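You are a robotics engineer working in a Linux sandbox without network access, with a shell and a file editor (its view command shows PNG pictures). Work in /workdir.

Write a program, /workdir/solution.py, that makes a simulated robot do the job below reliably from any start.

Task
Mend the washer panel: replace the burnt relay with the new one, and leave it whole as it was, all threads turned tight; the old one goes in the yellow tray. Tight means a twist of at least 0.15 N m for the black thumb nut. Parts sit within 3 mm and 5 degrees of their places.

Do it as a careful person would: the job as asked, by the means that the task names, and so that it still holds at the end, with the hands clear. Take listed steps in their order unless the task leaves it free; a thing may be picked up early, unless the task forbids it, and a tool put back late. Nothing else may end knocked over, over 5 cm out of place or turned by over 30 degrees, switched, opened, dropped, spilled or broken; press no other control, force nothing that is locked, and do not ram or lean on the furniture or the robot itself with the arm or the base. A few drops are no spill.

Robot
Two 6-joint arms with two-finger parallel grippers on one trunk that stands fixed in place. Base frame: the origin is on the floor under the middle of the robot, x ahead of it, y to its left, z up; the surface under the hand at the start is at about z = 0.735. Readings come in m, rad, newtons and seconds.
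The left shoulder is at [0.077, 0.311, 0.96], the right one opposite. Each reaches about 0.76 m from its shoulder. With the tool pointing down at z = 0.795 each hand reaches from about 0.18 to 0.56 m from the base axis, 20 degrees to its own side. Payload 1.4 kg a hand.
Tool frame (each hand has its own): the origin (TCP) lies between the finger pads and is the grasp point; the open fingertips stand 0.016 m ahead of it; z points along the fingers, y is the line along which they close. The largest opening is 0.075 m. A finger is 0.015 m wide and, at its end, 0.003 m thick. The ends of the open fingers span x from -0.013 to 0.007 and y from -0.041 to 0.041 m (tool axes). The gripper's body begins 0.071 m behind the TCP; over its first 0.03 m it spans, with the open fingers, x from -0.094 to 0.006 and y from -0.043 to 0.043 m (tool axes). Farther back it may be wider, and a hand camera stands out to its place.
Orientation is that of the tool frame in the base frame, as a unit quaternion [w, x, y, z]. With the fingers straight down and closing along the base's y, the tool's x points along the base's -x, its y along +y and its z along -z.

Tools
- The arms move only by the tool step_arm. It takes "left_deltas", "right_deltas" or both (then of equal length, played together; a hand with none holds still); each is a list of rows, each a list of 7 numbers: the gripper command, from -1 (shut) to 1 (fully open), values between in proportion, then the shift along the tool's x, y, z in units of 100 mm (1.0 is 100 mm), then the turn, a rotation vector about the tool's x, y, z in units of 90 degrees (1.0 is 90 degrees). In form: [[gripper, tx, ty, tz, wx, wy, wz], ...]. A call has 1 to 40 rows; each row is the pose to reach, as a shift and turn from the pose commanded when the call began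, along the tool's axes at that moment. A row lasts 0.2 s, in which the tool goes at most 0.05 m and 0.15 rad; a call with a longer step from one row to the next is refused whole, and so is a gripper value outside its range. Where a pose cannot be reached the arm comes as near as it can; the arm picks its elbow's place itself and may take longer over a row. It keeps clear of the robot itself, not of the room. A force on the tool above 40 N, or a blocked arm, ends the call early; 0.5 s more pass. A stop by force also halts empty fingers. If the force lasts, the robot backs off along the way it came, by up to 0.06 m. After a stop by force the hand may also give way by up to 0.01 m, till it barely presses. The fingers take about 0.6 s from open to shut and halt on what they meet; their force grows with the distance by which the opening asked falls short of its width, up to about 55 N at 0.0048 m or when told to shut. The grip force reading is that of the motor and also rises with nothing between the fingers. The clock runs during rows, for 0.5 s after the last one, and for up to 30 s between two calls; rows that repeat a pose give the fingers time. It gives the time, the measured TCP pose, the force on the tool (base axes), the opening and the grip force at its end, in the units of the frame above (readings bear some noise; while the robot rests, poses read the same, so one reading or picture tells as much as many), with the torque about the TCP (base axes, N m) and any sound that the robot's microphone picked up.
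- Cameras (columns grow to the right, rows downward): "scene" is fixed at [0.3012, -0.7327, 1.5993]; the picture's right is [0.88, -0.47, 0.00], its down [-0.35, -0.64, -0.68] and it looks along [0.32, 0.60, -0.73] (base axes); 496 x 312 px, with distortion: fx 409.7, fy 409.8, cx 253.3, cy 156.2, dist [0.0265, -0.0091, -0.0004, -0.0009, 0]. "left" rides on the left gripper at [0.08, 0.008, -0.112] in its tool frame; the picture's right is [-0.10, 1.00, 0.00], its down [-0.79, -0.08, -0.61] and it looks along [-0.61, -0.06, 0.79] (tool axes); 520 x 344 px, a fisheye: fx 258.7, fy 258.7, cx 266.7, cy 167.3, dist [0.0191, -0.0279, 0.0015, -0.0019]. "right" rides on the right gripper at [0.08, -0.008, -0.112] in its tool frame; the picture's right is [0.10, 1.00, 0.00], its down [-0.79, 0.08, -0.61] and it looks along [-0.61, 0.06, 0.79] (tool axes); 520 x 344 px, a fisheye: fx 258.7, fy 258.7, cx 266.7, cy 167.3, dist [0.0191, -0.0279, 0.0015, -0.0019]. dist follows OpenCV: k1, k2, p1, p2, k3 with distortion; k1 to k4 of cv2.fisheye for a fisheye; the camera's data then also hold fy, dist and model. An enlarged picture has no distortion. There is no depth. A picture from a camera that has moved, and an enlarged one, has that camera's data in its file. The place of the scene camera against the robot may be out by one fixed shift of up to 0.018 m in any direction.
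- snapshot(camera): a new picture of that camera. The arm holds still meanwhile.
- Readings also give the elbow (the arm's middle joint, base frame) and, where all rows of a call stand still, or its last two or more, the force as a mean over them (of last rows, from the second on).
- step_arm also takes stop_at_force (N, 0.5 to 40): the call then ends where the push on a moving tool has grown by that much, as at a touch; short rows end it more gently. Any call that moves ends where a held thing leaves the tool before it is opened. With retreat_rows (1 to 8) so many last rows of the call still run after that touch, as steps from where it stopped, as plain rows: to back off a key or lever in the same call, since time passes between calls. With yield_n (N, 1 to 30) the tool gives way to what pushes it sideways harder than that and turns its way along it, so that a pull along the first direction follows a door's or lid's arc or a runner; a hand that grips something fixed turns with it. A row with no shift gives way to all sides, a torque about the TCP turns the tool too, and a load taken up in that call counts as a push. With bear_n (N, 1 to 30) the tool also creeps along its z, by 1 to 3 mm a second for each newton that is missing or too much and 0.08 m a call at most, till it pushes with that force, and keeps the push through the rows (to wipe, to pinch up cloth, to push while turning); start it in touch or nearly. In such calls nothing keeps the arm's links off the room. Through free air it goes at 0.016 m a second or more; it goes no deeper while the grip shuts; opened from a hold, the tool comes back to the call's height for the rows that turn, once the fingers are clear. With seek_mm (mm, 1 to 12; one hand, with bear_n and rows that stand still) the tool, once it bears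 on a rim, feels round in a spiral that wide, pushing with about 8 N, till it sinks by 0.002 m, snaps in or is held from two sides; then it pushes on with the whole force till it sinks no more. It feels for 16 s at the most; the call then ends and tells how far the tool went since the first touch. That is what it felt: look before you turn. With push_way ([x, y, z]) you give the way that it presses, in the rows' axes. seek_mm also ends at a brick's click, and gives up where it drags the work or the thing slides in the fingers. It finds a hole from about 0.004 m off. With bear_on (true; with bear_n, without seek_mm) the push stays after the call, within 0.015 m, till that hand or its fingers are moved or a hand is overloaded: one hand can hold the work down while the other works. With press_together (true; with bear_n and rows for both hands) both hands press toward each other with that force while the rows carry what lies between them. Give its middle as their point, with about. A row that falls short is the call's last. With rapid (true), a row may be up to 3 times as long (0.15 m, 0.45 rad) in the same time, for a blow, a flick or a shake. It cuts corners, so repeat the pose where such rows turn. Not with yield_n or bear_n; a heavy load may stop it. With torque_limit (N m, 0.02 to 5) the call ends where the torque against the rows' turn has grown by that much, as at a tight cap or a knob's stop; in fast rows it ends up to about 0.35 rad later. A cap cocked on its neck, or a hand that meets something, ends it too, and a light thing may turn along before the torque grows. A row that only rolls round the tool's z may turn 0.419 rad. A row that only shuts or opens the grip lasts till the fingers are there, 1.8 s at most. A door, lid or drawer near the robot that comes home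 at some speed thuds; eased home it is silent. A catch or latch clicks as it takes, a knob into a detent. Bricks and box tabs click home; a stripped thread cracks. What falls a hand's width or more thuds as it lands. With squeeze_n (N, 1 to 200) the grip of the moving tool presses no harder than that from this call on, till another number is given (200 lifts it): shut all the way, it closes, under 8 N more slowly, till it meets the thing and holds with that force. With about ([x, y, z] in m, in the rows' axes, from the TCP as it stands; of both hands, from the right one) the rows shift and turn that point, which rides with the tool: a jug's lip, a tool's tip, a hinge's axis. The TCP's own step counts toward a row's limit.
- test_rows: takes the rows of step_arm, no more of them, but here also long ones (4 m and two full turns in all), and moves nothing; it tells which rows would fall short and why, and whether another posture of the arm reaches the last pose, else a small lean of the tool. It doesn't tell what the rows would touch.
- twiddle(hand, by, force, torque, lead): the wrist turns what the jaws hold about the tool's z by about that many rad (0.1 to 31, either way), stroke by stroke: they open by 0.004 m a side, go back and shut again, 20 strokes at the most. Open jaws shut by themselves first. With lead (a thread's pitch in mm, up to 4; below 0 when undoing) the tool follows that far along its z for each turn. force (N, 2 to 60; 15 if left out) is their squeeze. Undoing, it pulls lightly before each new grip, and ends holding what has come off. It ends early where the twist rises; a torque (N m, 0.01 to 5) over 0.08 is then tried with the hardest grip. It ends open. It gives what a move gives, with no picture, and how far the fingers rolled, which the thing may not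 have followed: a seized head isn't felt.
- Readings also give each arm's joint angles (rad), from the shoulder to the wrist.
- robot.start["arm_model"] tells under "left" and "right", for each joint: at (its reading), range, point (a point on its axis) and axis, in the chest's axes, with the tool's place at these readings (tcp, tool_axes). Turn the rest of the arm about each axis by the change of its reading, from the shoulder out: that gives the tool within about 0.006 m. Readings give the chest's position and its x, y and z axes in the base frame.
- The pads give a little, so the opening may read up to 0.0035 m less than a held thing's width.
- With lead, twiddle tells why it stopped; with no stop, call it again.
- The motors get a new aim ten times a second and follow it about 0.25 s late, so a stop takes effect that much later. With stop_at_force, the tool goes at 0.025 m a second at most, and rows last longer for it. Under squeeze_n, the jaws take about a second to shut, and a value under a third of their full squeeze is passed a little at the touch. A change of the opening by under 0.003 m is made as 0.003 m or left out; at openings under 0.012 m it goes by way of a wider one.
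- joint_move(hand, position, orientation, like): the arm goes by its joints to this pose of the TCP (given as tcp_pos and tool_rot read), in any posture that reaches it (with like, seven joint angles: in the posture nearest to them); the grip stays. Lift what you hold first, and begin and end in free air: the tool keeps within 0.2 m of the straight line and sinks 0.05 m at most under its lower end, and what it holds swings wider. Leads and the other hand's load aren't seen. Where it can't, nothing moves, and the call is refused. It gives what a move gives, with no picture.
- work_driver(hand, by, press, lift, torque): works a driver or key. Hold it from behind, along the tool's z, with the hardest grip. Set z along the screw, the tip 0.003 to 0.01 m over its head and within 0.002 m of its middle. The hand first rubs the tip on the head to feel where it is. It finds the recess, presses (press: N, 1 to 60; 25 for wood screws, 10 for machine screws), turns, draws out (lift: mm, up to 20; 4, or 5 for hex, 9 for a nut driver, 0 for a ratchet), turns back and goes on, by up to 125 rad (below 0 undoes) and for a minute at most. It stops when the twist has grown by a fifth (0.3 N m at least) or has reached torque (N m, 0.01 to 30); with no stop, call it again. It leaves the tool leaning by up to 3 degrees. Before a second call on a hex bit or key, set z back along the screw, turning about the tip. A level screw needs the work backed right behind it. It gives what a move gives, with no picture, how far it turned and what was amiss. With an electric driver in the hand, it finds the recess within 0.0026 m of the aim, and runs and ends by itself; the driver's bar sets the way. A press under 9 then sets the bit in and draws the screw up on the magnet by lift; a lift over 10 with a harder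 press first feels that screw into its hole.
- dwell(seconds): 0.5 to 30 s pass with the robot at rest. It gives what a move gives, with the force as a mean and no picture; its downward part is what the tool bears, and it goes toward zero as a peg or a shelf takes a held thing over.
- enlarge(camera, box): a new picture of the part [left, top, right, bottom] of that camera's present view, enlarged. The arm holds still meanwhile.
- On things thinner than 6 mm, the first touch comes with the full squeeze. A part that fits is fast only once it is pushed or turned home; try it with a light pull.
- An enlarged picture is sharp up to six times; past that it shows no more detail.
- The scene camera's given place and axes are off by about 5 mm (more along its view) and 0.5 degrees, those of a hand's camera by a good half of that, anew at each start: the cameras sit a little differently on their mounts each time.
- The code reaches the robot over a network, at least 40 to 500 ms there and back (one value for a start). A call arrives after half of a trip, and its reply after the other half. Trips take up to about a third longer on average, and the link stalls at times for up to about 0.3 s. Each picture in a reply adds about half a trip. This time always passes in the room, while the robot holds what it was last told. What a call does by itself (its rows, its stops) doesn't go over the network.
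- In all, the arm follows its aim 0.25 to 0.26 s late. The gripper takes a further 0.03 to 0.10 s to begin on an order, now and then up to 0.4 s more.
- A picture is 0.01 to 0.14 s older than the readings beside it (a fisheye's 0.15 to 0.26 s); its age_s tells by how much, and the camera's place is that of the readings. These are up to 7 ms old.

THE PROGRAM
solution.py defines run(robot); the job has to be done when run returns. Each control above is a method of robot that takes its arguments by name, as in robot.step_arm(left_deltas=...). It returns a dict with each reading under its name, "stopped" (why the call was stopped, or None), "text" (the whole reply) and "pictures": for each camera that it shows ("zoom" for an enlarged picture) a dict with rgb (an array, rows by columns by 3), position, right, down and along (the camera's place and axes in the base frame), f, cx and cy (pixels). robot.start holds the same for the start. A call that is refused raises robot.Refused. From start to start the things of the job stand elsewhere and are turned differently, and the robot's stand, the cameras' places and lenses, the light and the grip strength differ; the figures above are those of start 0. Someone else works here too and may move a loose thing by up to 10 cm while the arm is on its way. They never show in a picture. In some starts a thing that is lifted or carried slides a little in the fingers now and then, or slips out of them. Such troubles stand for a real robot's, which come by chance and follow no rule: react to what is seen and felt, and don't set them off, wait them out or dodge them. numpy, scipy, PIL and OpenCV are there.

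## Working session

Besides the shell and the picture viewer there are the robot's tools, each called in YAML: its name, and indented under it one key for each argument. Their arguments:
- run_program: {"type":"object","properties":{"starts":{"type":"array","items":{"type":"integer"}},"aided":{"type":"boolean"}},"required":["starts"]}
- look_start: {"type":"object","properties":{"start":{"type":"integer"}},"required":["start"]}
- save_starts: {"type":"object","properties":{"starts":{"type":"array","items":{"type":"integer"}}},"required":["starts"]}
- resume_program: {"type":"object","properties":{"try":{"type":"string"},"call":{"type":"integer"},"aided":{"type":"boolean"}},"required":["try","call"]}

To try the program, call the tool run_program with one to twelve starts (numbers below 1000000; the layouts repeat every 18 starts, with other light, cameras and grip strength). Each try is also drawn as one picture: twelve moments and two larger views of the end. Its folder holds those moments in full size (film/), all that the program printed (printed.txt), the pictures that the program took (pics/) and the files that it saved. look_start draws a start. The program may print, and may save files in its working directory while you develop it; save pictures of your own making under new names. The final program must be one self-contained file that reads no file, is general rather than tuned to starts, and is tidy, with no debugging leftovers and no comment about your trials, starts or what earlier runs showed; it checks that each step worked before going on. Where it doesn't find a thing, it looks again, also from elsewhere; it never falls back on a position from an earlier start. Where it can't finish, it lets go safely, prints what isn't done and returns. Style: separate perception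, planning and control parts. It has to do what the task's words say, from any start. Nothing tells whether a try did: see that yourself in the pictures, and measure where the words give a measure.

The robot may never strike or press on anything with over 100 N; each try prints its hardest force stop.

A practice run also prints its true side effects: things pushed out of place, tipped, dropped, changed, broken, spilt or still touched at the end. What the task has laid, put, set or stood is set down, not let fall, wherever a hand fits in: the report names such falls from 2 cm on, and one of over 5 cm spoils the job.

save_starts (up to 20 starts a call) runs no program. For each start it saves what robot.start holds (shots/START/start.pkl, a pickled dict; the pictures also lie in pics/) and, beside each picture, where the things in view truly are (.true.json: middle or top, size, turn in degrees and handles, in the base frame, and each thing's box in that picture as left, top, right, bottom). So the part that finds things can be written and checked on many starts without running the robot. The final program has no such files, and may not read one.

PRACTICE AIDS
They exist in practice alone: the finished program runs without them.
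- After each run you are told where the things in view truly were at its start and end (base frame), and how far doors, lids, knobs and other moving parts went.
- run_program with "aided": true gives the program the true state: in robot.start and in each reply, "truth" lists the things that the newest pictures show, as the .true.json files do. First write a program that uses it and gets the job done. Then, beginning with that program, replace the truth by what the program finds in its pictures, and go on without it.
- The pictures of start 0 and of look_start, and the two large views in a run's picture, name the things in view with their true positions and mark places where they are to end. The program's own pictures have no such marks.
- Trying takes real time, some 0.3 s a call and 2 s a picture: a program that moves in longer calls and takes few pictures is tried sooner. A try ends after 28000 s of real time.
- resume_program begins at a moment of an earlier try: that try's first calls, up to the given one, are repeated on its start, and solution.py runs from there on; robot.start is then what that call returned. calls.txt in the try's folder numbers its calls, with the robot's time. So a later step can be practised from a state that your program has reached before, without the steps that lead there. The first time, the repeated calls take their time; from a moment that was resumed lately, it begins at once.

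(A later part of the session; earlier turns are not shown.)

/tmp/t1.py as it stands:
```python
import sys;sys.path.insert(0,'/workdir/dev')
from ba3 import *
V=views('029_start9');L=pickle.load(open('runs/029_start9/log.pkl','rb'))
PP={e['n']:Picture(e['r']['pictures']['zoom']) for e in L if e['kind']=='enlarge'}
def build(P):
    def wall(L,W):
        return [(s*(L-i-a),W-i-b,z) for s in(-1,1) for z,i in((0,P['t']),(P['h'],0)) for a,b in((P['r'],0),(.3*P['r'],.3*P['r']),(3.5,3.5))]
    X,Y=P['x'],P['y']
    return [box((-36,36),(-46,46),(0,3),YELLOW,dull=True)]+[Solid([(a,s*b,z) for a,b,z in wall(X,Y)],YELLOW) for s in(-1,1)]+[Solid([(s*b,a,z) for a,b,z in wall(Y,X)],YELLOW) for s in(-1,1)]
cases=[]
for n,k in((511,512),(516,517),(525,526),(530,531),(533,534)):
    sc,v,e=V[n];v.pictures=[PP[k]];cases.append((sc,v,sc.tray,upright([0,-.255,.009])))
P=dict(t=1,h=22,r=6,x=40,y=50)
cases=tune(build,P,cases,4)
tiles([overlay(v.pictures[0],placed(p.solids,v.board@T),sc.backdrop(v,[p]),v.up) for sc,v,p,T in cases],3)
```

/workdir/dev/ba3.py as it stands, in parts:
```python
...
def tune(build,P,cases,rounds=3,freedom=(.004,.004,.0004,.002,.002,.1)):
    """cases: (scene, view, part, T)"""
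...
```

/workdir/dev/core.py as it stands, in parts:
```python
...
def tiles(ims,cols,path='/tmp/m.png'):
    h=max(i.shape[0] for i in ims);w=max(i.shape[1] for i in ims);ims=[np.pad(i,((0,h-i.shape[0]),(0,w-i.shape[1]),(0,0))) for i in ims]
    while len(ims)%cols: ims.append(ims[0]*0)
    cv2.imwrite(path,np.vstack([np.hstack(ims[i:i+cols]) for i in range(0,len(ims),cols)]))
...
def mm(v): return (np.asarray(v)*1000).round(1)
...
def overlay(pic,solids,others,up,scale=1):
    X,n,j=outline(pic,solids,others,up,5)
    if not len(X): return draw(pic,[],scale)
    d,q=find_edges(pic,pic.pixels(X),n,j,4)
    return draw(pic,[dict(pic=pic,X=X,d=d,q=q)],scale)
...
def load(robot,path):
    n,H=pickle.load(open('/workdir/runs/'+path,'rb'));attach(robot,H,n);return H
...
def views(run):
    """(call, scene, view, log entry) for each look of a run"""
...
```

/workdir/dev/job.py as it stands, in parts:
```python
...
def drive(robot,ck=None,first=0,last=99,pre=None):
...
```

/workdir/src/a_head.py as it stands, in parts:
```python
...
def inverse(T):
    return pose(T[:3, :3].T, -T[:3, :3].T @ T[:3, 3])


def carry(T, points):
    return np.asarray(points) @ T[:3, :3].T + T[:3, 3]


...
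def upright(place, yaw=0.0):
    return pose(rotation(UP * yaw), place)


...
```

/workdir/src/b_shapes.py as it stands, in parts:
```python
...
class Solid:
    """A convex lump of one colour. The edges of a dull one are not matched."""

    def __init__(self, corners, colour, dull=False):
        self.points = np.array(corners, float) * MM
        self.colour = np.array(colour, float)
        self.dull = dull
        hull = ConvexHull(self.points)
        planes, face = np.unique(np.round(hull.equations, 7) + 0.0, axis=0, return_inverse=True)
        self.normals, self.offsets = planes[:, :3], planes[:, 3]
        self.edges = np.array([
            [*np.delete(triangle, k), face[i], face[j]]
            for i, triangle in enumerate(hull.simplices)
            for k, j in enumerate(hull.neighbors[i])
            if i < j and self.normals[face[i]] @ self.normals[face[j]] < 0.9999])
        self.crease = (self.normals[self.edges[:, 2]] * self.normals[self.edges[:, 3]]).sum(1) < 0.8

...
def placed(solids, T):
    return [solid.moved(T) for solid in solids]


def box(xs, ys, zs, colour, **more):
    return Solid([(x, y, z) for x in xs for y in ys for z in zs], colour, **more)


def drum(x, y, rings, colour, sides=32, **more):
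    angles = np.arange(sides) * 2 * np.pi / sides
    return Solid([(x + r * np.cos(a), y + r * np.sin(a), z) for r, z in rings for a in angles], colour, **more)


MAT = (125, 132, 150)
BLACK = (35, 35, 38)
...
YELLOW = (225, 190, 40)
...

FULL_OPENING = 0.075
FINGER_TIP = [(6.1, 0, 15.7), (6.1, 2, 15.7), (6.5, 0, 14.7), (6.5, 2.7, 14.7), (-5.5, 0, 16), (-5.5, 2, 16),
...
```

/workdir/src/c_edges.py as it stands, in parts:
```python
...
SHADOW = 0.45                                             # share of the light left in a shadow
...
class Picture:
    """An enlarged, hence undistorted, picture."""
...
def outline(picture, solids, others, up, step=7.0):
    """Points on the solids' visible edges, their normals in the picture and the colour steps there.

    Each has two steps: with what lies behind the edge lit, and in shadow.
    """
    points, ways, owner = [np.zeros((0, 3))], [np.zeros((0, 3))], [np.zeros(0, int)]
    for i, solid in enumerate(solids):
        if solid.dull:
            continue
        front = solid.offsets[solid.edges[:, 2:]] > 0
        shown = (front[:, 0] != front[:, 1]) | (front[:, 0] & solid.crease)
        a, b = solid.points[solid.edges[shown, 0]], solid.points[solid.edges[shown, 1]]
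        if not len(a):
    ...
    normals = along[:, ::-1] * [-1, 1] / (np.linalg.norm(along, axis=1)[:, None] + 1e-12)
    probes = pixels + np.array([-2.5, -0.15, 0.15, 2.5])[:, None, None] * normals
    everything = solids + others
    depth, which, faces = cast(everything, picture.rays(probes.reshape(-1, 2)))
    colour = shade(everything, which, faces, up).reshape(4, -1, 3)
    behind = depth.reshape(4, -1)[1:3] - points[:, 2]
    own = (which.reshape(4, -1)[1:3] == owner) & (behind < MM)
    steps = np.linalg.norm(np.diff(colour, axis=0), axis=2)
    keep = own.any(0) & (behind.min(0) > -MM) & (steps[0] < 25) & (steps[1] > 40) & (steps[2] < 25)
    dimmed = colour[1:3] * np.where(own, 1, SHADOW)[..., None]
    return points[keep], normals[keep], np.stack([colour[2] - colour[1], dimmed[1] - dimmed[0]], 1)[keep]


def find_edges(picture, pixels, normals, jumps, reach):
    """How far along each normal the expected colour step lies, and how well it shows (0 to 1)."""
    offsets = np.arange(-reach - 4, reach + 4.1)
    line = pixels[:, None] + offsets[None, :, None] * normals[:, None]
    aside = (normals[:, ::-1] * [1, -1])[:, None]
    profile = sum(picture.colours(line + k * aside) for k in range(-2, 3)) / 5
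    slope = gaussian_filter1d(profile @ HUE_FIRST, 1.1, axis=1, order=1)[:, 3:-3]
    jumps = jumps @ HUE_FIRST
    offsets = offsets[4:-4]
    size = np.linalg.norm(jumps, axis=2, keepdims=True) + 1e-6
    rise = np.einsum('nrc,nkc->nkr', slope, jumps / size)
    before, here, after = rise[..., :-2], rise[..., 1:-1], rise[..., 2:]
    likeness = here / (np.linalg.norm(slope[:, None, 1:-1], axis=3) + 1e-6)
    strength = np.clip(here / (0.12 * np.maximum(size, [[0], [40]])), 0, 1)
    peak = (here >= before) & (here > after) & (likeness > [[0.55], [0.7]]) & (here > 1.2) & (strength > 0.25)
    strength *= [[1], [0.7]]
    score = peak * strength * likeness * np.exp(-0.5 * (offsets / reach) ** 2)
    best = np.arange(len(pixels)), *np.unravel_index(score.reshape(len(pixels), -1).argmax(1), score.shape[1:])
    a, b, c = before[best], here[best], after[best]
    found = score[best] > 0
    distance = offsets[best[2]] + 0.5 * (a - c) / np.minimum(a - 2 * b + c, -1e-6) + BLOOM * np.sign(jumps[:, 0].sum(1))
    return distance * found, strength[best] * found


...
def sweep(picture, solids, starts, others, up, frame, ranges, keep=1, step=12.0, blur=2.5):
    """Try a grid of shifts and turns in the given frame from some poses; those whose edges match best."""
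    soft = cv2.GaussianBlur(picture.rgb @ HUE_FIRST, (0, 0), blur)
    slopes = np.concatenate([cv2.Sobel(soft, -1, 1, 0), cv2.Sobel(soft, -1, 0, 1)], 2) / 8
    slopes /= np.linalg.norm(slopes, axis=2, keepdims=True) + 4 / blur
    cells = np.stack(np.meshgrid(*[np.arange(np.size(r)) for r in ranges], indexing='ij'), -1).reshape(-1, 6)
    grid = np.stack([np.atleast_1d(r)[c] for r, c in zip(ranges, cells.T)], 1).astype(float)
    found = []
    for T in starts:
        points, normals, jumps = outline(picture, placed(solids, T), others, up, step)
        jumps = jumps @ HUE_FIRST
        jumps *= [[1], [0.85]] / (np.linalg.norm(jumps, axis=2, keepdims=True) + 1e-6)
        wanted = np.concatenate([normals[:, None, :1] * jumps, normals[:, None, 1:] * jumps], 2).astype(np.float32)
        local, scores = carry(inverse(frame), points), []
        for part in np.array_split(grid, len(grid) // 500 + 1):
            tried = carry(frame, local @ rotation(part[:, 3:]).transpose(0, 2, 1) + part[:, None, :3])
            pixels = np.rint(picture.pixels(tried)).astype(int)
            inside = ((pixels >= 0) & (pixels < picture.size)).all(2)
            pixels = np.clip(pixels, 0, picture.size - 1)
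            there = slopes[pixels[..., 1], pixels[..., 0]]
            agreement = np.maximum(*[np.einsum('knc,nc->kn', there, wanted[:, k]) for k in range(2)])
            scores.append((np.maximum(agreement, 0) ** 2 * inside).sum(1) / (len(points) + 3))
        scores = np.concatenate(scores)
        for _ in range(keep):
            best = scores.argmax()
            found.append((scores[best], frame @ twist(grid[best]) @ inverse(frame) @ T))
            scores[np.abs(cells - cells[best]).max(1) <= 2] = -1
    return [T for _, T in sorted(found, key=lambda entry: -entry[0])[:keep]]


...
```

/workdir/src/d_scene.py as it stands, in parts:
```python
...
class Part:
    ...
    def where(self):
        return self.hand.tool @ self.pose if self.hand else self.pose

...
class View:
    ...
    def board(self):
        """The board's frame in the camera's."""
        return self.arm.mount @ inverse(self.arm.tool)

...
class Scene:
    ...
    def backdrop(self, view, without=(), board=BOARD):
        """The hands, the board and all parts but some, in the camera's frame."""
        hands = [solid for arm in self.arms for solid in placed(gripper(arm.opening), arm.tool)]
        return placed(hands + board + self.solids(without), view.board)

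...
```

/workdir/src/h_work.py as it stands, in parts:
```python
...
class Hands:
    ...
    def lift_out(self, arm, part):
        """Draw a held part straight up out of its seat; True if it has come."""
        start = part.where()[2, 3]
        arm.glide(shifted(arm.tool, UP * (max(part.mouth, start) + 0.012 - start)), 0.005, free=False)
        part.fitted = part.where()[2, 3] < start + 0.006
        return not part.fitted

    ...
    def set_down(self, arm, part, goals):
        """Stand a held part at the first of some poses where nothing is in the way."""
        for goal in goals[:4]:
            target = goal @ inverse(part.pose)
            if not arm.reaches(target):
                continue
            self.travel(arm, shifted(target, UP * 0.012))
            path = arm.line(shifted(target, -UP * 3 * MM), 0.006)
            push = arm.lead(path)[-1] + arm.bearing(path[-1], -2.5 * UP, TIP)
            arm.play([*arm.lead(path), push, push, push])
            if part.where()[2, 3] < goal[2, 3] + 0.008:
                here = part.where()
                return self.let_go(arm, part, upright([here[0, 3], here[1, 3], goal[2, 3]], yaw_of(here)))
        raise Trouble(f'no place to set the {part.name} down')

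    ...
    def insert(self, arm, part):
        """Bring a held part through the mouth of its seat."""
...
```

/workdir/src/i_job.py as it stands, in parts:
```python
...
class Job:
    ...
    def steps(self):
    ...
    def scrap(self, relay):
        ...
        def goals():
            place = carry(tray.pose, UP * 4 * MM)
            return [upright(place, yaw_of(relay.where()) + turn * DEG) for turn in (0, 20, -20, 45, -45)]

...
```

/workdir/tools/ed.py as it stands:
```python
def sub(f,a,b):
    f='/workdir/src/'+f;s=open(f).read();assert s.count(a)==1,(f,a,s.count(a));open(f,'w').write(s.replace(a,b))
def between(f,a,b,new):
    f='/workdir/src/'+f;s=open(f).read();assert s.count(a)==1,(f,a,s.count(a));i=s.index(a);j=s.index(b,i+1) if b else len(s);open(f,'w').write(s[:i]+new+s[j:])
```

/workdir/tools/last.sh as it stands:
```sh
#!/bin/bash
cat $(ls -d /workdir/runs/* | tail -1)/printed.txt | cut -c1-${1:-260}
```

View /tmp/m.png

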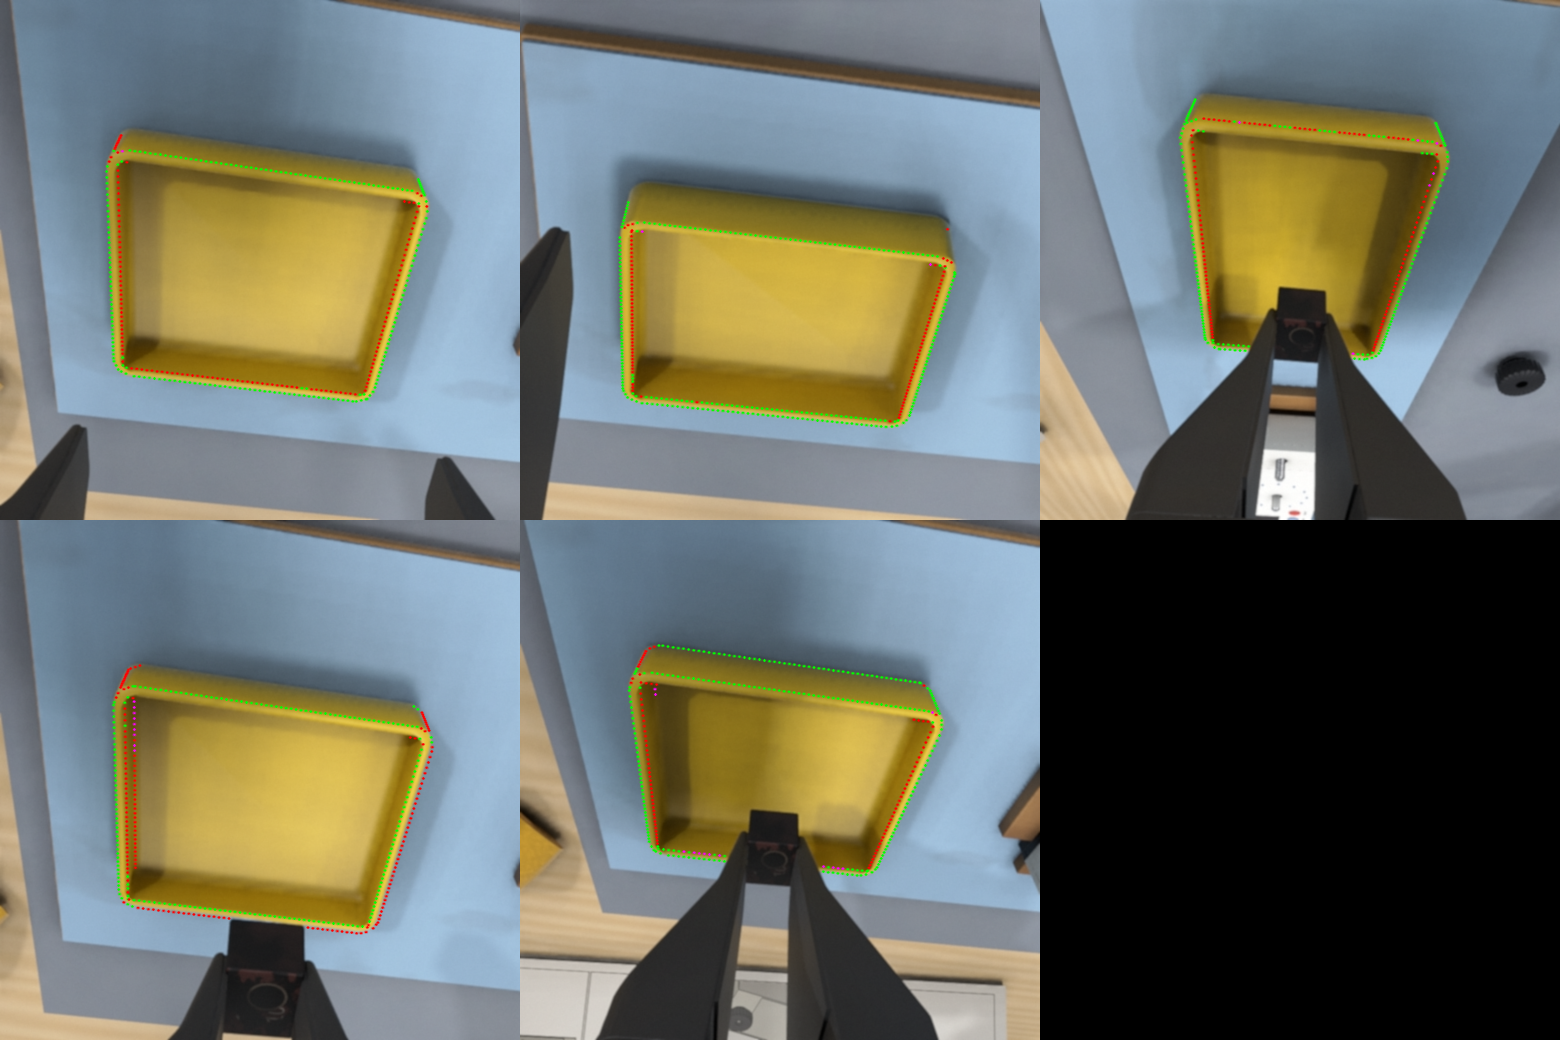

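```bash
cd /workdir; sed -i "s/(3.5,3.5))/(P['w']+.5,P['w']))/; s/P=dict(t=1,h=22,r=6,x=40,y=50)/P=dict(t=0,h=21.5,r=6,x=40,y=50,w=2.5)/; s/cases=tune(build,P,cases,4)/cases=tune(build,P,cases,4,(.004,.004,1e-5,1e-4,1e-4,.1))/; s/box((-36,36),(-46,46),(0,3),YELLOW,dull=True)/box((-38,38),(-48,48),(0,3),YELLOW,dull=True)/" /tmp/t1.py; python3 /tmp/t1.py
```

```text
[0.95, 0.95, 0.77, 0.94, 0.84] t=0.69(-0.00±0.08) h=20.69(-0.02±0.17) r=4.64(-0.03±0.15) x=40.30(+0.01±0.05) y=50.48(+0.00±0.05) w=2.57(-0.00±0.04) [array([   0.7, -255.6,    9. ]), array([   1.6, -255.6,    9. ]), array([  -1.7, -253.2,    9. ])]
```

View /tmp/m.png

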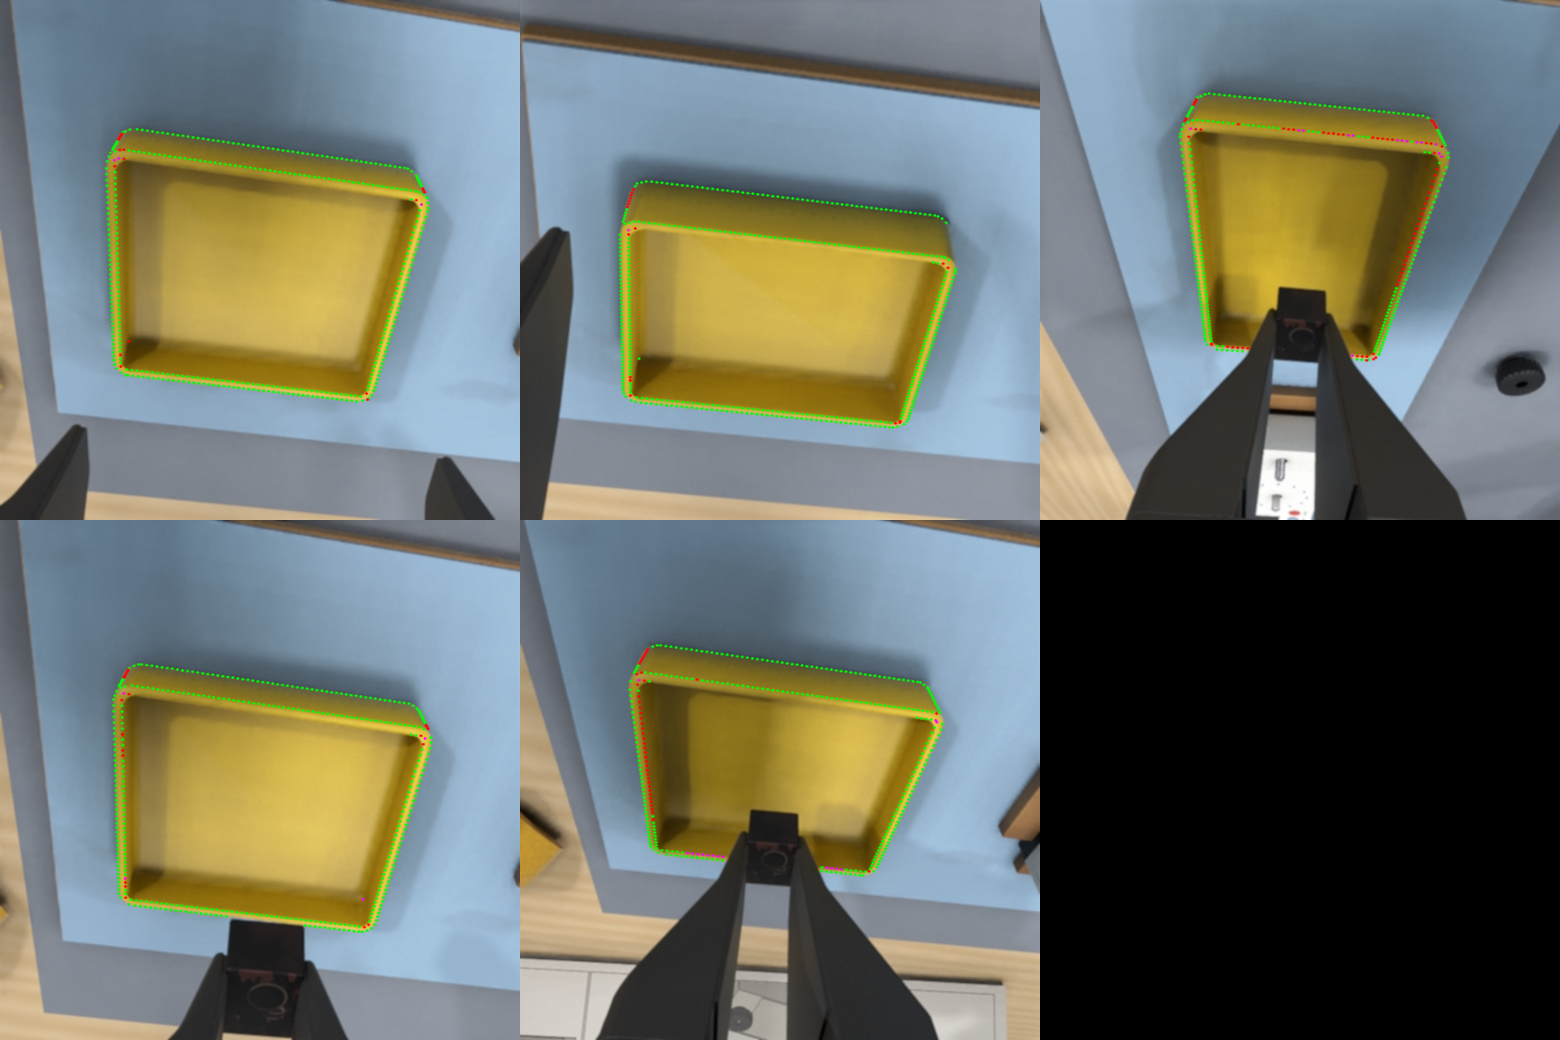

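```bash
cd /workdir; python3 - <<'E'
import sys;sys.path.insert(0,'tools')
from ed import *
sub('b_shapes.py','''    """A convex lump of one colour. The edges of a dull one are not matched."""

    def __init__(self, corners, colour, dull=False):''','''    """A convex lump of one colour. The edges of a dull one are not matched; a shiny one's may have any colour."""

    def __init__(self, corners, colour, dull=False, shiny=False):''')
sub('b_shapes.py',"self.dull = dull\n","self.dull, self.shiny = dull, shiny\n")
sub('b_shapes.py','''MAT = (125, 132, 150)''','''def tray_wall(half_length, outside, side):
    """Corners of a wall with rounded ends: along it, across it and up."""
    return np.array([(end * (half_length - inset - a), side * (outside - inset - b), z) for end in (-1, 1)
                     for z, inset in ((0, 0.7), (21, 0)) for a, b in ((4.6, 0), (1.4, 1.4), (3.1, 2.6))])


MAT = (125, 132, 150)''')
between('b_shapes.py','KNOB = ','FULL_OPENING','''KNOB = [drum(0, 0, [(16, 0), (16, 16.7), (14.7, 18)], (135, 136, 141), shiny=True)]
TRAY = [box((-38, 38), (-48, 48), (0, 3), YELLOW, dull=True),
        *[Solid(tray_wall(40.3, 50.5, s), YELLOW) for s in (-1, 1)],
        *[Solid(tray_wall(50.5, 40.3, s)[:, [1, 0, 2]], YELLOW) for s in (-1, 1)]]

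''')
sub('c_edges.py','''    Each has two steps: with what lies behind the edge lit, and in shadow.
''','''    Each has two steps: with what lies behind the edge lit, and in shadow. Zero stands for any step.
''')
between('c_edges.py','    keep = own.any(0) & (behind','def find_edges','''    shiny = np.array([solid.shiny for solid in solids])[owner]
    keep = own.any(0) & (behind.min(0) > -MM) & (steps[0] < 25) & ((steps[1] > 40) | shiny) & (steps[2] < 25)
    dimmed = colour[1:3] * np.where(own, 1, SHADOW)[..., None]
    jumps = np.stack([colour[2] - colour[1], dimmed[1] - dimmed[0]], 1) * ~shiny[:, None, None]
    return points[keep], normals[keep], jumps[keep]


''')
between('c_edges.py','    size = np.linalg.norm(jumps, axis=2, keepdims=True) + 1e-6','    peak = ','''    size, change = np.linalg.norm(jumps, axis=2, keepdims=True), np.linalg.norm(slope, axis=2)[:, None]
    rise = np.where(size > 0, np.einsum('nrc,nkc->nkr', slope, jumps / (size + 1e-6)), change)
    before, here, after = rise[..., :-2], rise[..., 1:-1], rise[..., 2:]
    likeness = here / (change[..., 1:-1] + 1e-6)
    strength = np.clip(here / (0.12 * np.maximum(size, [[20], [40]])), 0, 1)
''')
sub('c_edges.py','''        local, scores = carry(inverse(frame), points), []
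''','''        local, scores, shiny = carry(inverse(frame), points), [], ~jumps.any((1, 2))
''')
sub('c_edges.py','''            scores.append((np.maximum(agreement, 0)''','''            across = there[:, shiny, :3] * normals[shiny, :1] + there[:, shiny, 3:] * normals[shiny, 1:]
            agreement[:, shiny] = np.linalg.norm(across, axis=2)
            scores.append((np.maximum(agreement, 0)''')
sub('i_job.py','UP * 4 * MM','UP * 3 * MM')
E
cat > /tmp/t2.py <<'E'
import sys;sys.path.insert(0,'/workdir/dev')
from ba3 import *
V=views('029_start9');L=pickle.load(open('runs/029_start9/log.pkl','rb'))
PP={e['n']:Picture(e['r']['pictures']['zoom']) for e in L if e['kind']=='enlarge'}
def build(P): return [drum(0, 0, [(P['r0'], 0), (P['r'], P['h']), (P['r2'], 18)], (135, 136, 141), shiny=True)]
cases=[]
for n,k in((665,666),(671,671),(674,674),(683,683),(695,695)):
    sc,v,e=V[n];v.pictures=[PP[k]];cases.append((sc,v,sc.knob,sc.knob.where() if n>665 else upright([-.0627,-.0351,.009])))
P=dict(r0=16,r=16,h=16.7,r2=14.7)
print([mm(c[3][:3,3]) for c in cases])
cases=tune(build,P,cases,4,(.004,.004,3e-4,1e-3,1e-3,1e-5))
print([mm(c[3][:3,3]) for c in cases])
tiles([overlay(v.pictures[0],placed(p.solids,v.board@T),sc.backdrop(v,[p]),v.up) for sc,v,p,T in cases],3)
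E
python3 /tmp/t2.py
```

```text
[array([-62.7, -35.1,   9. ]), array([ -3.1, -65.9,  66. ]), array([  0.4, -64.4,  60.1]), array([ -0.1, -65.2,  46.3]), array([ -0.2, -65.3,  45. ])]
[0.94, 0.87, 0.92, 0.88, 0.89] r0=16.18(+0.05±0.04) r=16.29(+0.03±0.03) h=16.41(-0.00±0.03) r2=14.78(+0.03±0.02) [array([-61.5, -34.2,   8.2]), array([ -1.7, -65. ,  65.3]), array([  1.9, -63.5,  59.4])]
[array([-61.5, -34.2,   8.2]), array([ -1.7, -65. ,  65.3]), array([  1.9, -63.5,  59.4]), array([  1.3, -64.3,  45.7]), array([  0.6, -64.8,  44.5])]
```

View /tmp/m.png

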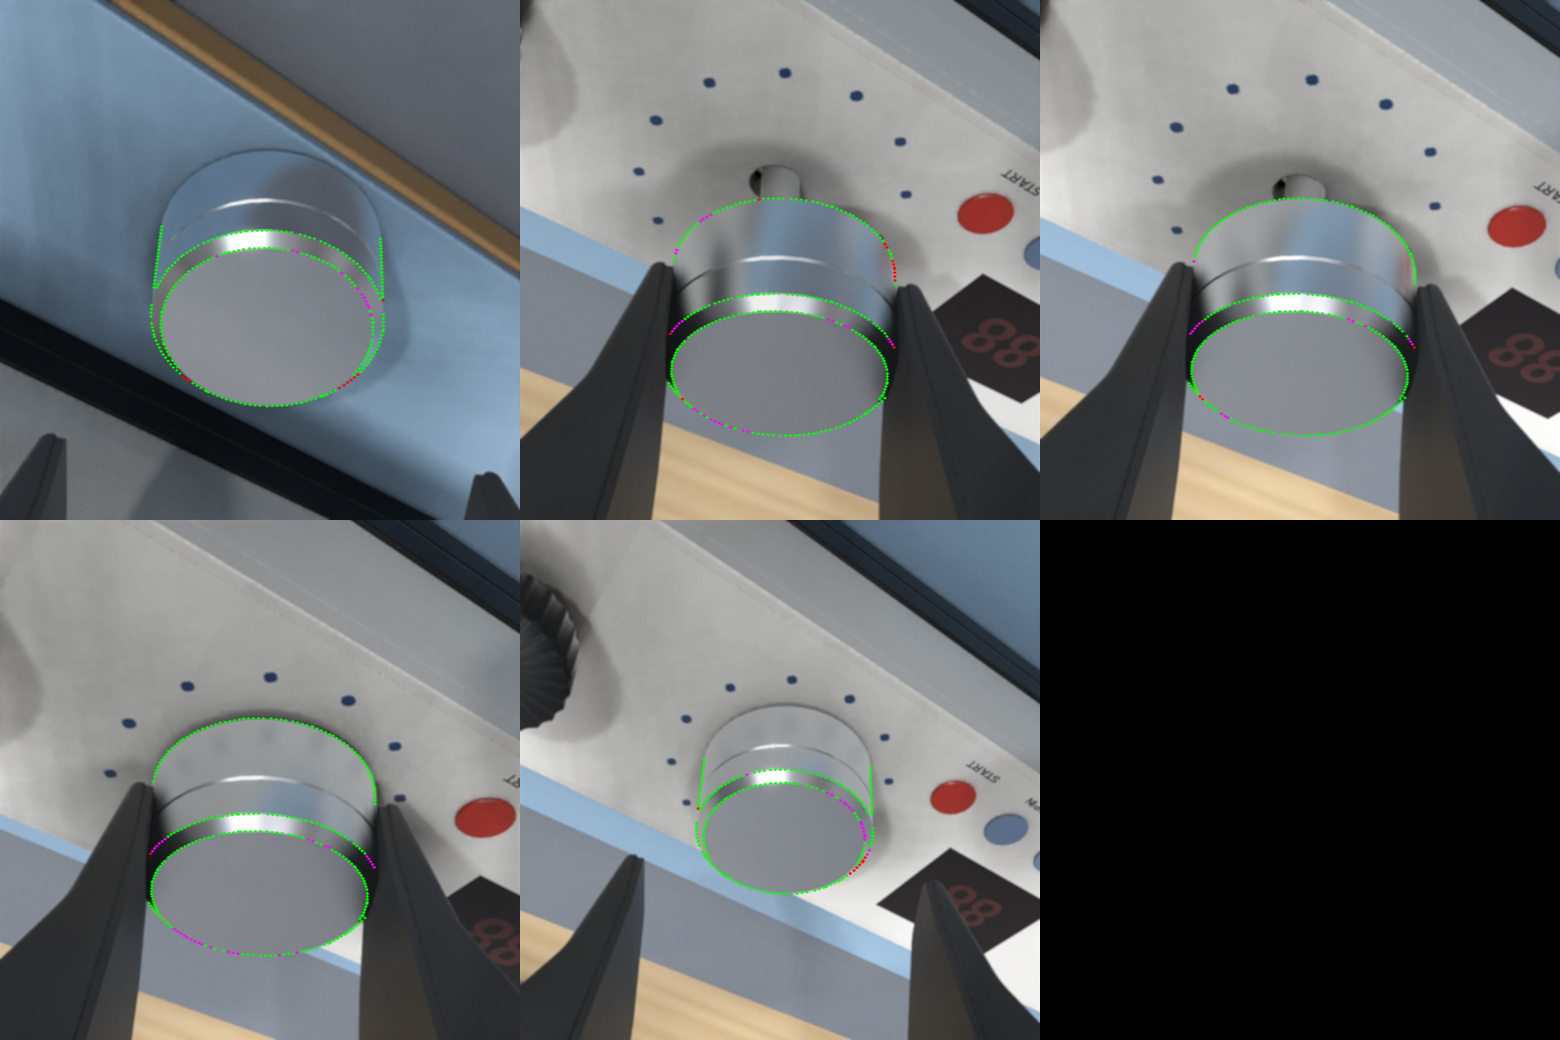

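```bash
cd /workdir; sed -i 's/(16, 0), (16, 16.7), (14.7, 18)/(16, 0), (16, 16.5), (14.5, 18)/' src/b_shapes.py; cat > solution.py <<'E'
import sys;sys.path.insert(0,'/workdir/dev')
from job import *
def run(robot): drive(robot)
E
```

```text
(no output)
```

run_program:
  starts: [9]
  aided: true

```text
start 9: the program crashed; ended at 445 s after 133 calls; force stops 0; side effects: none; picture: runs/031_start9/film.png
truly, at the start (base frame, m): white fascia middle [0.48, -0.015, 0.768], turned -90.0 degrees; new relay middle [0.43, 0.197, 0.752], turned -21.0 degrees; black thumb nut middle [0.48, 0.107, 0.787], turned -90.0 degrees; black thumb nut middle [0.48, -0.137, 0.787], turned -90.0 degrees; programme knob middle [0.48, -0.081, 0.789], turned -90.0 degrees; scrap top [0.48, -0.27, 0.748], turned -90.0 degrees; yellow tray middle [0.48, -0.27, 0.755], turned -90.0 degrees; control panel housing middle [0.48, -0.015, 0.768], turned -90.0 degrees; panel kit board middle [0.48, -0.015, 0.743], turned -90.0 degrees; blue t-shirt middle [0.526, 0.467, 0.781], its own corners (two of the hem, then the upper outer ends) [[0.569, 0.565, 0.737], [0.55, 0.533, 0.736], [0.486, 0.564, 0.766], [0.5, 0.563, 0.739]], the middle of its top edge [0.505, 0.408, 0.814], 12% lying open; yellow towel middle [0.509, -0.487, 0.759], its own corners [[0.527, -0.403, 0.738], [0.583, -0.493, 0.74], [0.541, -0.637, 0.748], [0.532, -0.422, 0.775]], 24% lying open
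truly, at the end (base frame, m): amber splash hood middle [0.481, 0.065, 0.763], turned -90.0 degrees; white fascia middle [0.277, -0.017, 0.747], turned -90.0 degrees; new relay middle [0.43, 0.196, 0.752], turned -21.0 degrees; black thumb nut middle [0.353, 0.137, 0.742], turned 134.0 degrees; black thumb nut middle [0.353, -0.168, 0.742], turned 133.0 degrees; programme knob middle [0.355, -0.082, 0.744], turned -90.0 degrees; scrap top [0.48, -0.271, 0.748], turned -90.0 degrees; control panel housing middle [0.481, -0.016, 0.768], turned -90.0 degrees; panel kit board middle [0.48, -0.016, 0.743], turned -90.0 degrees; yellow tray middle [0.48, -0.271, 0.755], turned -90.0 degrees; yellow towel middle [0.509, -0.487, 0.759], its own corners [[0.527, -0.403, 0.738], [0.583, -0.493, 0.74], [0.541, -0.637, 0.748], [0.532, -0.422, 0.775]], 24% lying open; blue t-shirt middle [0.526, 0.467, 0.781], its own corners (two of the hem, then the upper outer ends) [[0.569, 0.565, 0.737], [0.55, 0.533, 0.736], [0.486, 0.564, 0.766], [0.5, 0.563, 0.739]], the middle of its top edge [0.505, 0.408, 0.814], 12% lying open; control panel leaflet middle [0.764, -0.275, 0.868], turned -87.0 degrees
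0.   4.5 -1.3]
 [110] close left nut True o 0.0234 [ -0.4 121.2  51. ] ([0.0, 122.0, 51.0], -136.0, 0)
 [111] lift_out left nut True o 0.0234 [ -1.3 121.1  64.5] ([-1.0, 123.0, 65.0], -136.0, 1)
 [116] let_go left nut  o 0.0394 [-128.8  152.     0. ] ([-127.0, 153.0, 0.0], -136.0, 0)
###### result True
== checkpoint 4 call 116 t=396.2
###### 4 lift the fascia off
  [119] look r n=204 s=0.94 [-2.3 -0.8 -0.3 -2.5  3.7  4. ]
     refit housing n=5 s=0.25 [0. 0. 0. 0. 0. 0.] at [-0.  -0.5  0. ]
     trim True 2 [-2.  -0.3 -2. ] -> [-0.6  0.6  0.2] [-0.  2.  4.]
 [123] close fascia True o 0.0578 [ 0.5 -1.3 21. ] ([1.0, -1.0, 21.0], 0.0, 0)
 [124] lift_out fascia True o 0.0578 [-3.3 -3.2 38.8] ([-2.0, -2.0, 38.0], 0.0, 1)
 [129] let_go fascia  o 0.0738 [-206.4   -0.5    0. ] ([-203.0, -1.0, 0.0], 0.0, 0)
###### result True
== checkpoint 5 call 129 t=432.7
###### 5 lift the hood off
Traceback (most recent call last):
  File "solution.py", line 3, in run
    def run(robot): drive(robot)
                    ~~~~~^^^^^^^
  File "/workdir/dev/job.py", line 23, in drive
    r=f(*a);print('###### result',r)
  File "/workdir/src/i_job.py", line 65, in remove
    arm = hands.take(self.arms_for(part), part, lambda: self.parking(part), self.yaws_for(part), holds)
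  File "/workdir/src/h_work.py", line 145, in take
    grip = self.reach_for(arm, part, goals, yaws(arm) if yaws else None)
  File "/workdir/src/h_work.py", line 114, in reach_for
    if not self.sight(arm, part):
           ~~~~~~~~~~^^^^^^^^^^^
  File "/workdir/src/h_work.py", line 86, in sight
    view = scene.look(arm, centre, (150, 70) if part.fitted and part is not scene.fascia else (165,))
  File "/workdir/dev/core.py", line 86, in g
    r=f(*a,**k);post((r,st),a,k,False);return r
  File "/workdir/src/d_scene.py", line 86, in look
    view.placed = self.place_hand(view)
                  ~~~~~~~~~~~~~~~^^^^^^
  File "/workdir/src/d_scene.py", line 95, in place_hand
    marks, others = self.landmarks(view)
                    ~~~~~~~~~~~~~~^^^^^^
  File "/workdir/src/d_scene.py", line 90, in landmarks
    steady = [self.housing] + [self.fascia] * self.fascia.fitted
                              ~~~~~~~~~~~~~~^~~~~~~~~~~~~~~~~~~~
TypeError: can't multiply sequence by non-int of type 'numpy.bool'
```

```bash
cd /workdir; tools/last.sh 170 | head -90
```

```text
###### 0 find the panel and the parts
  mount left True [ 5.4  0.4 -5.9 -0.6 -0.   3.8]
  [4] look l n=249 s=0.97 [  0.4 -16.4  -0.2  69.   -1.8  16.1]
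  mount right True [ 2.4 -0.2 -0.6 -0.3 -0.   0.8]
  [8] look r n=264 s=0.98 [  2.7   8.4  -1.  -34.    9.1   6.5]
  [10] look r n=65 s=0.45 LOST
     spot tray True (array([  -9.8, -257.3,    8.1]), 0) true ([0.0, -255.0, 9.0], 0.0, 0)
  [14] look l n=316 s=0.96 [-12.1  -4.6   0.9  -2.9  -6.1   3.2]
     spot new relay True (array([-50.5, 212.5,   9.4]), 69) true ([-50.0, 212.0, 8.0], 69.0, 0)
###### result None
== checkpoint 1 call 15 t=36.0
###### 1 pull the knob off
  [19] look r n=774 s=0.99 [ 0.9 -1.2 -0.2  5.9 15.6  1.3]
     trim True 1 [1.5 1.7 1.3] -> [0.6 0.6 0.9] [-5. -2. -2.]
  [24] look l n=379 s=0.90 [ 5.   2.  -1.2 -0.1 -4.6 -0.9]
     trim True 2 [-5.9 -1.6 -4.7] -> [ 0.  -0.4 -0.1] [-2. -6.  9.]
 [28] hold_down   o 0.0
 [29] close knob True o 0.0308 [  0.5 -67.   45. ] ([1.0, -66.0, 45.0], 0.0, 0)
   [34] step_arm: None {'heard': 'pop'}
 [35] pull  True o 0.0308
 [44] let_go knob  o 0.0468 [-128.   -62.5    0. ] ([-126.0, -67.0, 0.0], 0.0, 0)
###### result True
== checkpoint 2 call 44 t=105.0
###### 2 undo the right nut
  [47] look r n=443 s=0.82 [ 2.8  1.5  0.2 -2.2 -4.7  0.5]
     trim True 2 [1.1 1.9 1.3] -> [-0.8 -0.4  0.9] [-10.   6.  -2.]
 [66] spin right nut  o 0.0424 [   0.  -122.5   45. ] ([1.0, -123.0, 51.0], -137.0, 0)
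  [69] look r n=495 s=0.84 [ 0.2  0.2 -0.8 -3.  -1.8 -3.1]
     offset right nut [ -0.1  -0.    7.   -8.8 -12.8  -0. ] s=0.82 ([1.0, -123.0, 51.0], -137.0, 0)
  [72] look r n=666 s=0.85 [-0.3 -0.3 -0.5  6.1 -6.4  3.4]
 [74] close right nut True o 0.024 [   0.7 -122.5   51. ] ([1.0, -123.0, 51.0], -137.0, 0)
 [75] lift_out right nut True o 0.024 [  -0.6 -122.9   65.2] ([0.0, -124.0, 65.0], -137.0, 0)
 [80] let_go right nut  o 0.04 [-128.4 -151.3    0. ] ([-127.0, -153.0, 0.0], -137.0, 0)
###### result True
== checkpoint 3 call 80 t=248.9
###### 3 undo the left nut
  [84] look l n=483 s=0.74 [ -2.3   0.3  -0.3  -1.2 -14.4   0.1]
     trim True 1 [ 1.  -0.3 -0.1] -> [-0.1  0.  -0.4] [ 0. -2.  0.]
 [102] spin left nut  o 0.0418 [ -0.  121.6  45. ] ([0.0, 122.0, 51.0], -137.0, 0)
  [105] look l n=408 s=0.67 [-0.1 -2.2 -1.1  7.4  9.3 -8.7]
     refit fascia n=394 s=0.85 [ 0.3 -1.  -0.   0.  -0.   7.3] at [ 0.1 -1.3 21. ]
     offset left nut [ -0.1   0.3   7.  -14.4  -4.8   0. ] s=0.93 ([0.0, 122.0, 51.0], -137.0, 0)
  [108] look l n=846 s=0.86 [-0.7 -0.2  0.2 -0.   4.5 -1.3]
 [110] close left nut True o 0.0234 [ -0.4 121.2  51. ] ([0.0, 122.0, 51.0], -136.0, 0)
 [111] lift_out left nut True o 0.0234 [ -1.3 121.1  64.5] ([-1.0, 123.0, 65.0], -136.0, 1)
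 [116] let_go left nut  o 0.0394 [-128.8  152.     0. ] ([-127.0, 153.0, 0.0], -136.0, 0)
###### result True
== checkpoint 4 call 116 t=396.2
###### 4 lift the fascia off
  [119] look r n=204 s=0.94 [-2.3 -0.8 -0.3 -2.5  3.7  4. ]
     refit housing n=5 s=0.25 [0. 0. 0. 0. 0. 0.] at [-0.  -0.5  0. ]
     trim True 2 [-2.  -0.3 -2. ] -> [-0.6  0.6  0.2] [-0.  2.  4.]
 [123] close fascia True o 0.0578 [ 0.5 -1.3 21. ] ([1.0, -1.0, 21.0], 0.0, 0)
 [124] lift_out fascia True o 0.0578 [-3.3 -3.2 38.8] ([-2.0, -2.0, 38.0], 0.0, 1)
 [129] let_go fascia  o 0.0738 [-206.4   -0.5    0. ] ([-203.0, -1.0, 0.0], 0.0, 0)
###### result True
== checkpoint 5 call 129 t=432.7
###### 5 lift the hood off
Traceback (most recent call last):
  File "solution.py", line 3, in run
    def run(robot): drive(robot)
                    ~~~~~^^^^^^^
  File "/workdir/dev/job.py", line 23, in drive
    r=f(*a);print('###### result',r)
  File "/workdir/src/i_job.py", line 65, in remove
    arm = hands.take(self.arms_for(part), part, lambda: self.parking(part), self.yaws_for(part), holds)
  File "/workdir/src/h_work.py", line 145, in take
    grip = self.reach_for(arm, part, goals, yaws(arm) if yaws else None)
  File "/workdir/src/h_work.py", line 114, in reach_for
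    if not self.sight(arm, part):
           ~~~~~~~~~~^^^^^^^^^^^
  File "/workdir/src/h_work.py", line 86, in sight
    view = scene.look(arm, centre, (150, 70) if part.fitted and part is not scene.fascia else (165,))
  File "/workdir/dev/core.py", line 86, in g
    r=f(*a,**k);post((r,st),a,k,False);return r
  File "/workdir/src/d_scene.py", line 86, in look
    view.placed = self.place_hand(view)
                  ~~~~~~~~~~~~~~~^^^^^^
  File "/workdir/src/d_scene.py", line 95, in place_hand
    marks, others = self.landmarks(view)
                    ~~~~~~~~~~~~~~^^^^^^
  File "/workdir/src/d_scene.py", line 90, in landmarks
    steady = [self.housing] + [self.fascia] * self.fascia.fitted
                              ~~~~~~~~~~~~~~^~~~~~~~~~~~~~~~~~~~
TypeError: can't multiply sequence by non-int of type 'numpy.bool'
```

```bash
cd /workdir; python3 - <<'E'
import sys;sys.path.insert(0,'tools')
from ed import *
sub('h_work.py','part.fitted = part.where()[2, 3] < start + 0.006','part.fitted = bool(part.where()[2, 3] < start + 0.006)')
E
cat > solution.py <<'E'
import sys;sys.path.insert(0,'/workdir/dev')
from job import *
def pre(job):
    for p in job.scene.parts: p.fitted=bool(p.fitted)
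def run(robot): drive(robot,'031_start9/ck_5.pkl',5,pre=pre)
E
```

```text
(no output)
```

resume_program:
  try: "031_start9"
  call: 129
  aided: true

```text
start 9: the program crashed; ended at 1243 s after 375 calls; force stops 0; side effects: none; picture: runs/032_start9/film.png
truly, at the start (base frame, m): white fascia middle [0.48, -0.015, 0.768], turned -90.0 degrees; new relay middle [0.43, 0.197, 0.752], turned -21.0 degrees; black thumb nut middle [0.48, 0.107, 0.787], turned -90.0 degrees; black thumb nut middle [0.48, -0.137, 0.787], turned -90.0 degrees; programme knob middle [0.48, -0.081, 0.789], turned -90.0 degrees; scrap top [0.48, -0.27, 0.748], turned -90.0 degrees; yellow tray middle [0.48, -0.27, 0.755], turned -90.0 degrees; control panel housing middle [0.48, -0.015, 0.768], turned -90.0 degrees; panel kit board middle [0.48, -0.015, 0.743], turned -90.0 degrees; blue t-shirt middle [0.526, 0.467, 0.781], its own corners (two of the hem, then the upper outer ends) [[0.569, 0.565, 0.737], [0.55, 0.533, 0.736], [0.486, 0.564, 0.766], [0.5, 0.563, 0.739]], the middle of its top edge [0.505, 0.408, 0.814], 12% lying open; yellow towel middle [0.509, -0.487, 0.759], its own corners [[0.527, -0.403, 0.738], [0.583, -0.493, 0.74], [0.541, -0.637, 0.748], [0.532, -0.422, 0.775]], 24% lying open
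truly, at the end (base frame, m): white fascia middle [0.482, -0.016, 0.768], turned -90.0 degrees; new relay middle [0.481, 0.067, 0.763], turned -90.0 degrees; black thumb nut middle [0.481, 0.107, 0.787], turned 121.0 degrees; black thumb nut middle [0.48, -0.137, 0.787], turned 118.0 degrees; programme knob middle [0.355, -0.082, 0.744], turned -90.0 degrees; burnt relay middle [0.484, -0.27, 0.756], turned -178.0 degrees; scrap top [0.481, -0.27, 0.748], turned -90.0 degrees; yellow tray middle [0.481, -0.27, 0.755], turned -90.0 degrees; yellow towel middle [0.509, -0.487, 0.759], its own corners [[0.527, -0.403, 0.738], [0.583, -0.493, 0.74], [0.541, -0.637, 0.748], [0.532, -0.422, 0.775]], 24% lying open; control panel housing middle [0.481, -0.015, 0.768], turned -90.0 degrees; panel kit board middle [0.481, -0.015, 0.743], turned -90.0 degrees; control panel leaflet middle [0.764, -0.275, 0.868], turned -87.0 degrees
0.0, 0)
  [450] look r n=100 s=0.96 [ 0.  -0.2  0.1 -2.9 -2.4  0.6]
     spot knob False  true ([-126.0, -67.0, 0.0], 0.0, 0)
   [454] step_arm: None {'right hand out of reach, approached as far as the arm can': "row 13 (row 13: the arm would meet the robot's body; short by 0.011 m and 0.017 rad)"}
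  [455] look r n=28 s=0.93 LOST
     spot knob False  true ([-126.0, -67.0, 0.0], 0.0, 0)
  [460] look r n=37 s=1.00 LOST
     spot knob False  true ([-126.0, -67.0, 0.0], 0.0, 0)
  [466] look l n=193 s=0.96 [ 0.5  1.1 -0.2  5.7 -3.2  0.8]
     spot knob False  true ([-126.0, -67.0, 0.0], 0.0, 0)
  [471] look l n=116 s=0.99 [ 0.2  0.5  0.1  1.8 -2.   1.3]
     spot knob False  true ([-126.0, -67.0, 0.0], 0.0, 0)
  [476] look l n=298 s=0.96 [-1.8  3.3 -0.6  3.5  1.4  5.8]
     spot knob False  true ([-126.0, -67.0, 0.0], 0.0, 0)
  [481] look l n=245 s=0.97 [-0.2  0.1  0.4 -2.1 -2.3  3.4]
     spot knob False  true ([-126.0, -67.0, 0.0], 0.0, 0)
  [486] look l n=126 s=0.97 [ 0.4  0.5  0.1  3.2 -2.   1.4]
     spot knob False  true ([-126.0, -67.0, 0.0], 0.0, 0)
  [491] look l n=120 s=0.95 [-0.   0.1  0.2 -2.9 -0.7  2.9]
     spot knob False  true ([-126.0, -67.0, 0.0], 0.0, 0)
  [496] look l n=98 s=0.97 LOST
     spot knob False  true ([-126.0, -67.0, 0.0], 0.0, 0)
  [501] look l n=58 s=1.00 LOST
     spot knob False  true ([-126.0, -67.0, 0.0], 0.0, 0)
Traceback (most recent call last):
  File "solution.py", line 5, in run
    def run(robot): drive(robot,'031_start9/ck_5.pkl',5,pre=pre)
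                    ~~~~~^^^^^^^^^^^^^^^^^^^^^^^^^^^^^^^^^^^^^^^
  File "/workdir/dev/job.py", line 23, in drive
    r=f(*a);print('###### result',r)
  File "/workdir/src/i_job.py", line 131, in fit
    arm = self.bring(part)
  File "/workdir/src/i_job.py", line 114, in bring
    arm = hands.take(self.arms_for(part), part, lambda: [self.scene.seat(part)], self.yaws_for(part))
  File "/workdir/src/h_work.py", line 145, in take
    grip = self.reach_for(arm, part, goals, yaws(arm) if yaws else None)
  File "/workdir/src/h_work.py", line 116, in reach_for
    self.find(arm, part, before[:3, 3])
    ~~~~~~~~~^^^^^^^^^^^^^^^^^^^^^^^^^^
  File "/workdir/src/h_work.py", line 81, in find
    raise Trouble(f'the {part.name} was not found')
core.Trouble: the knob was not found
```

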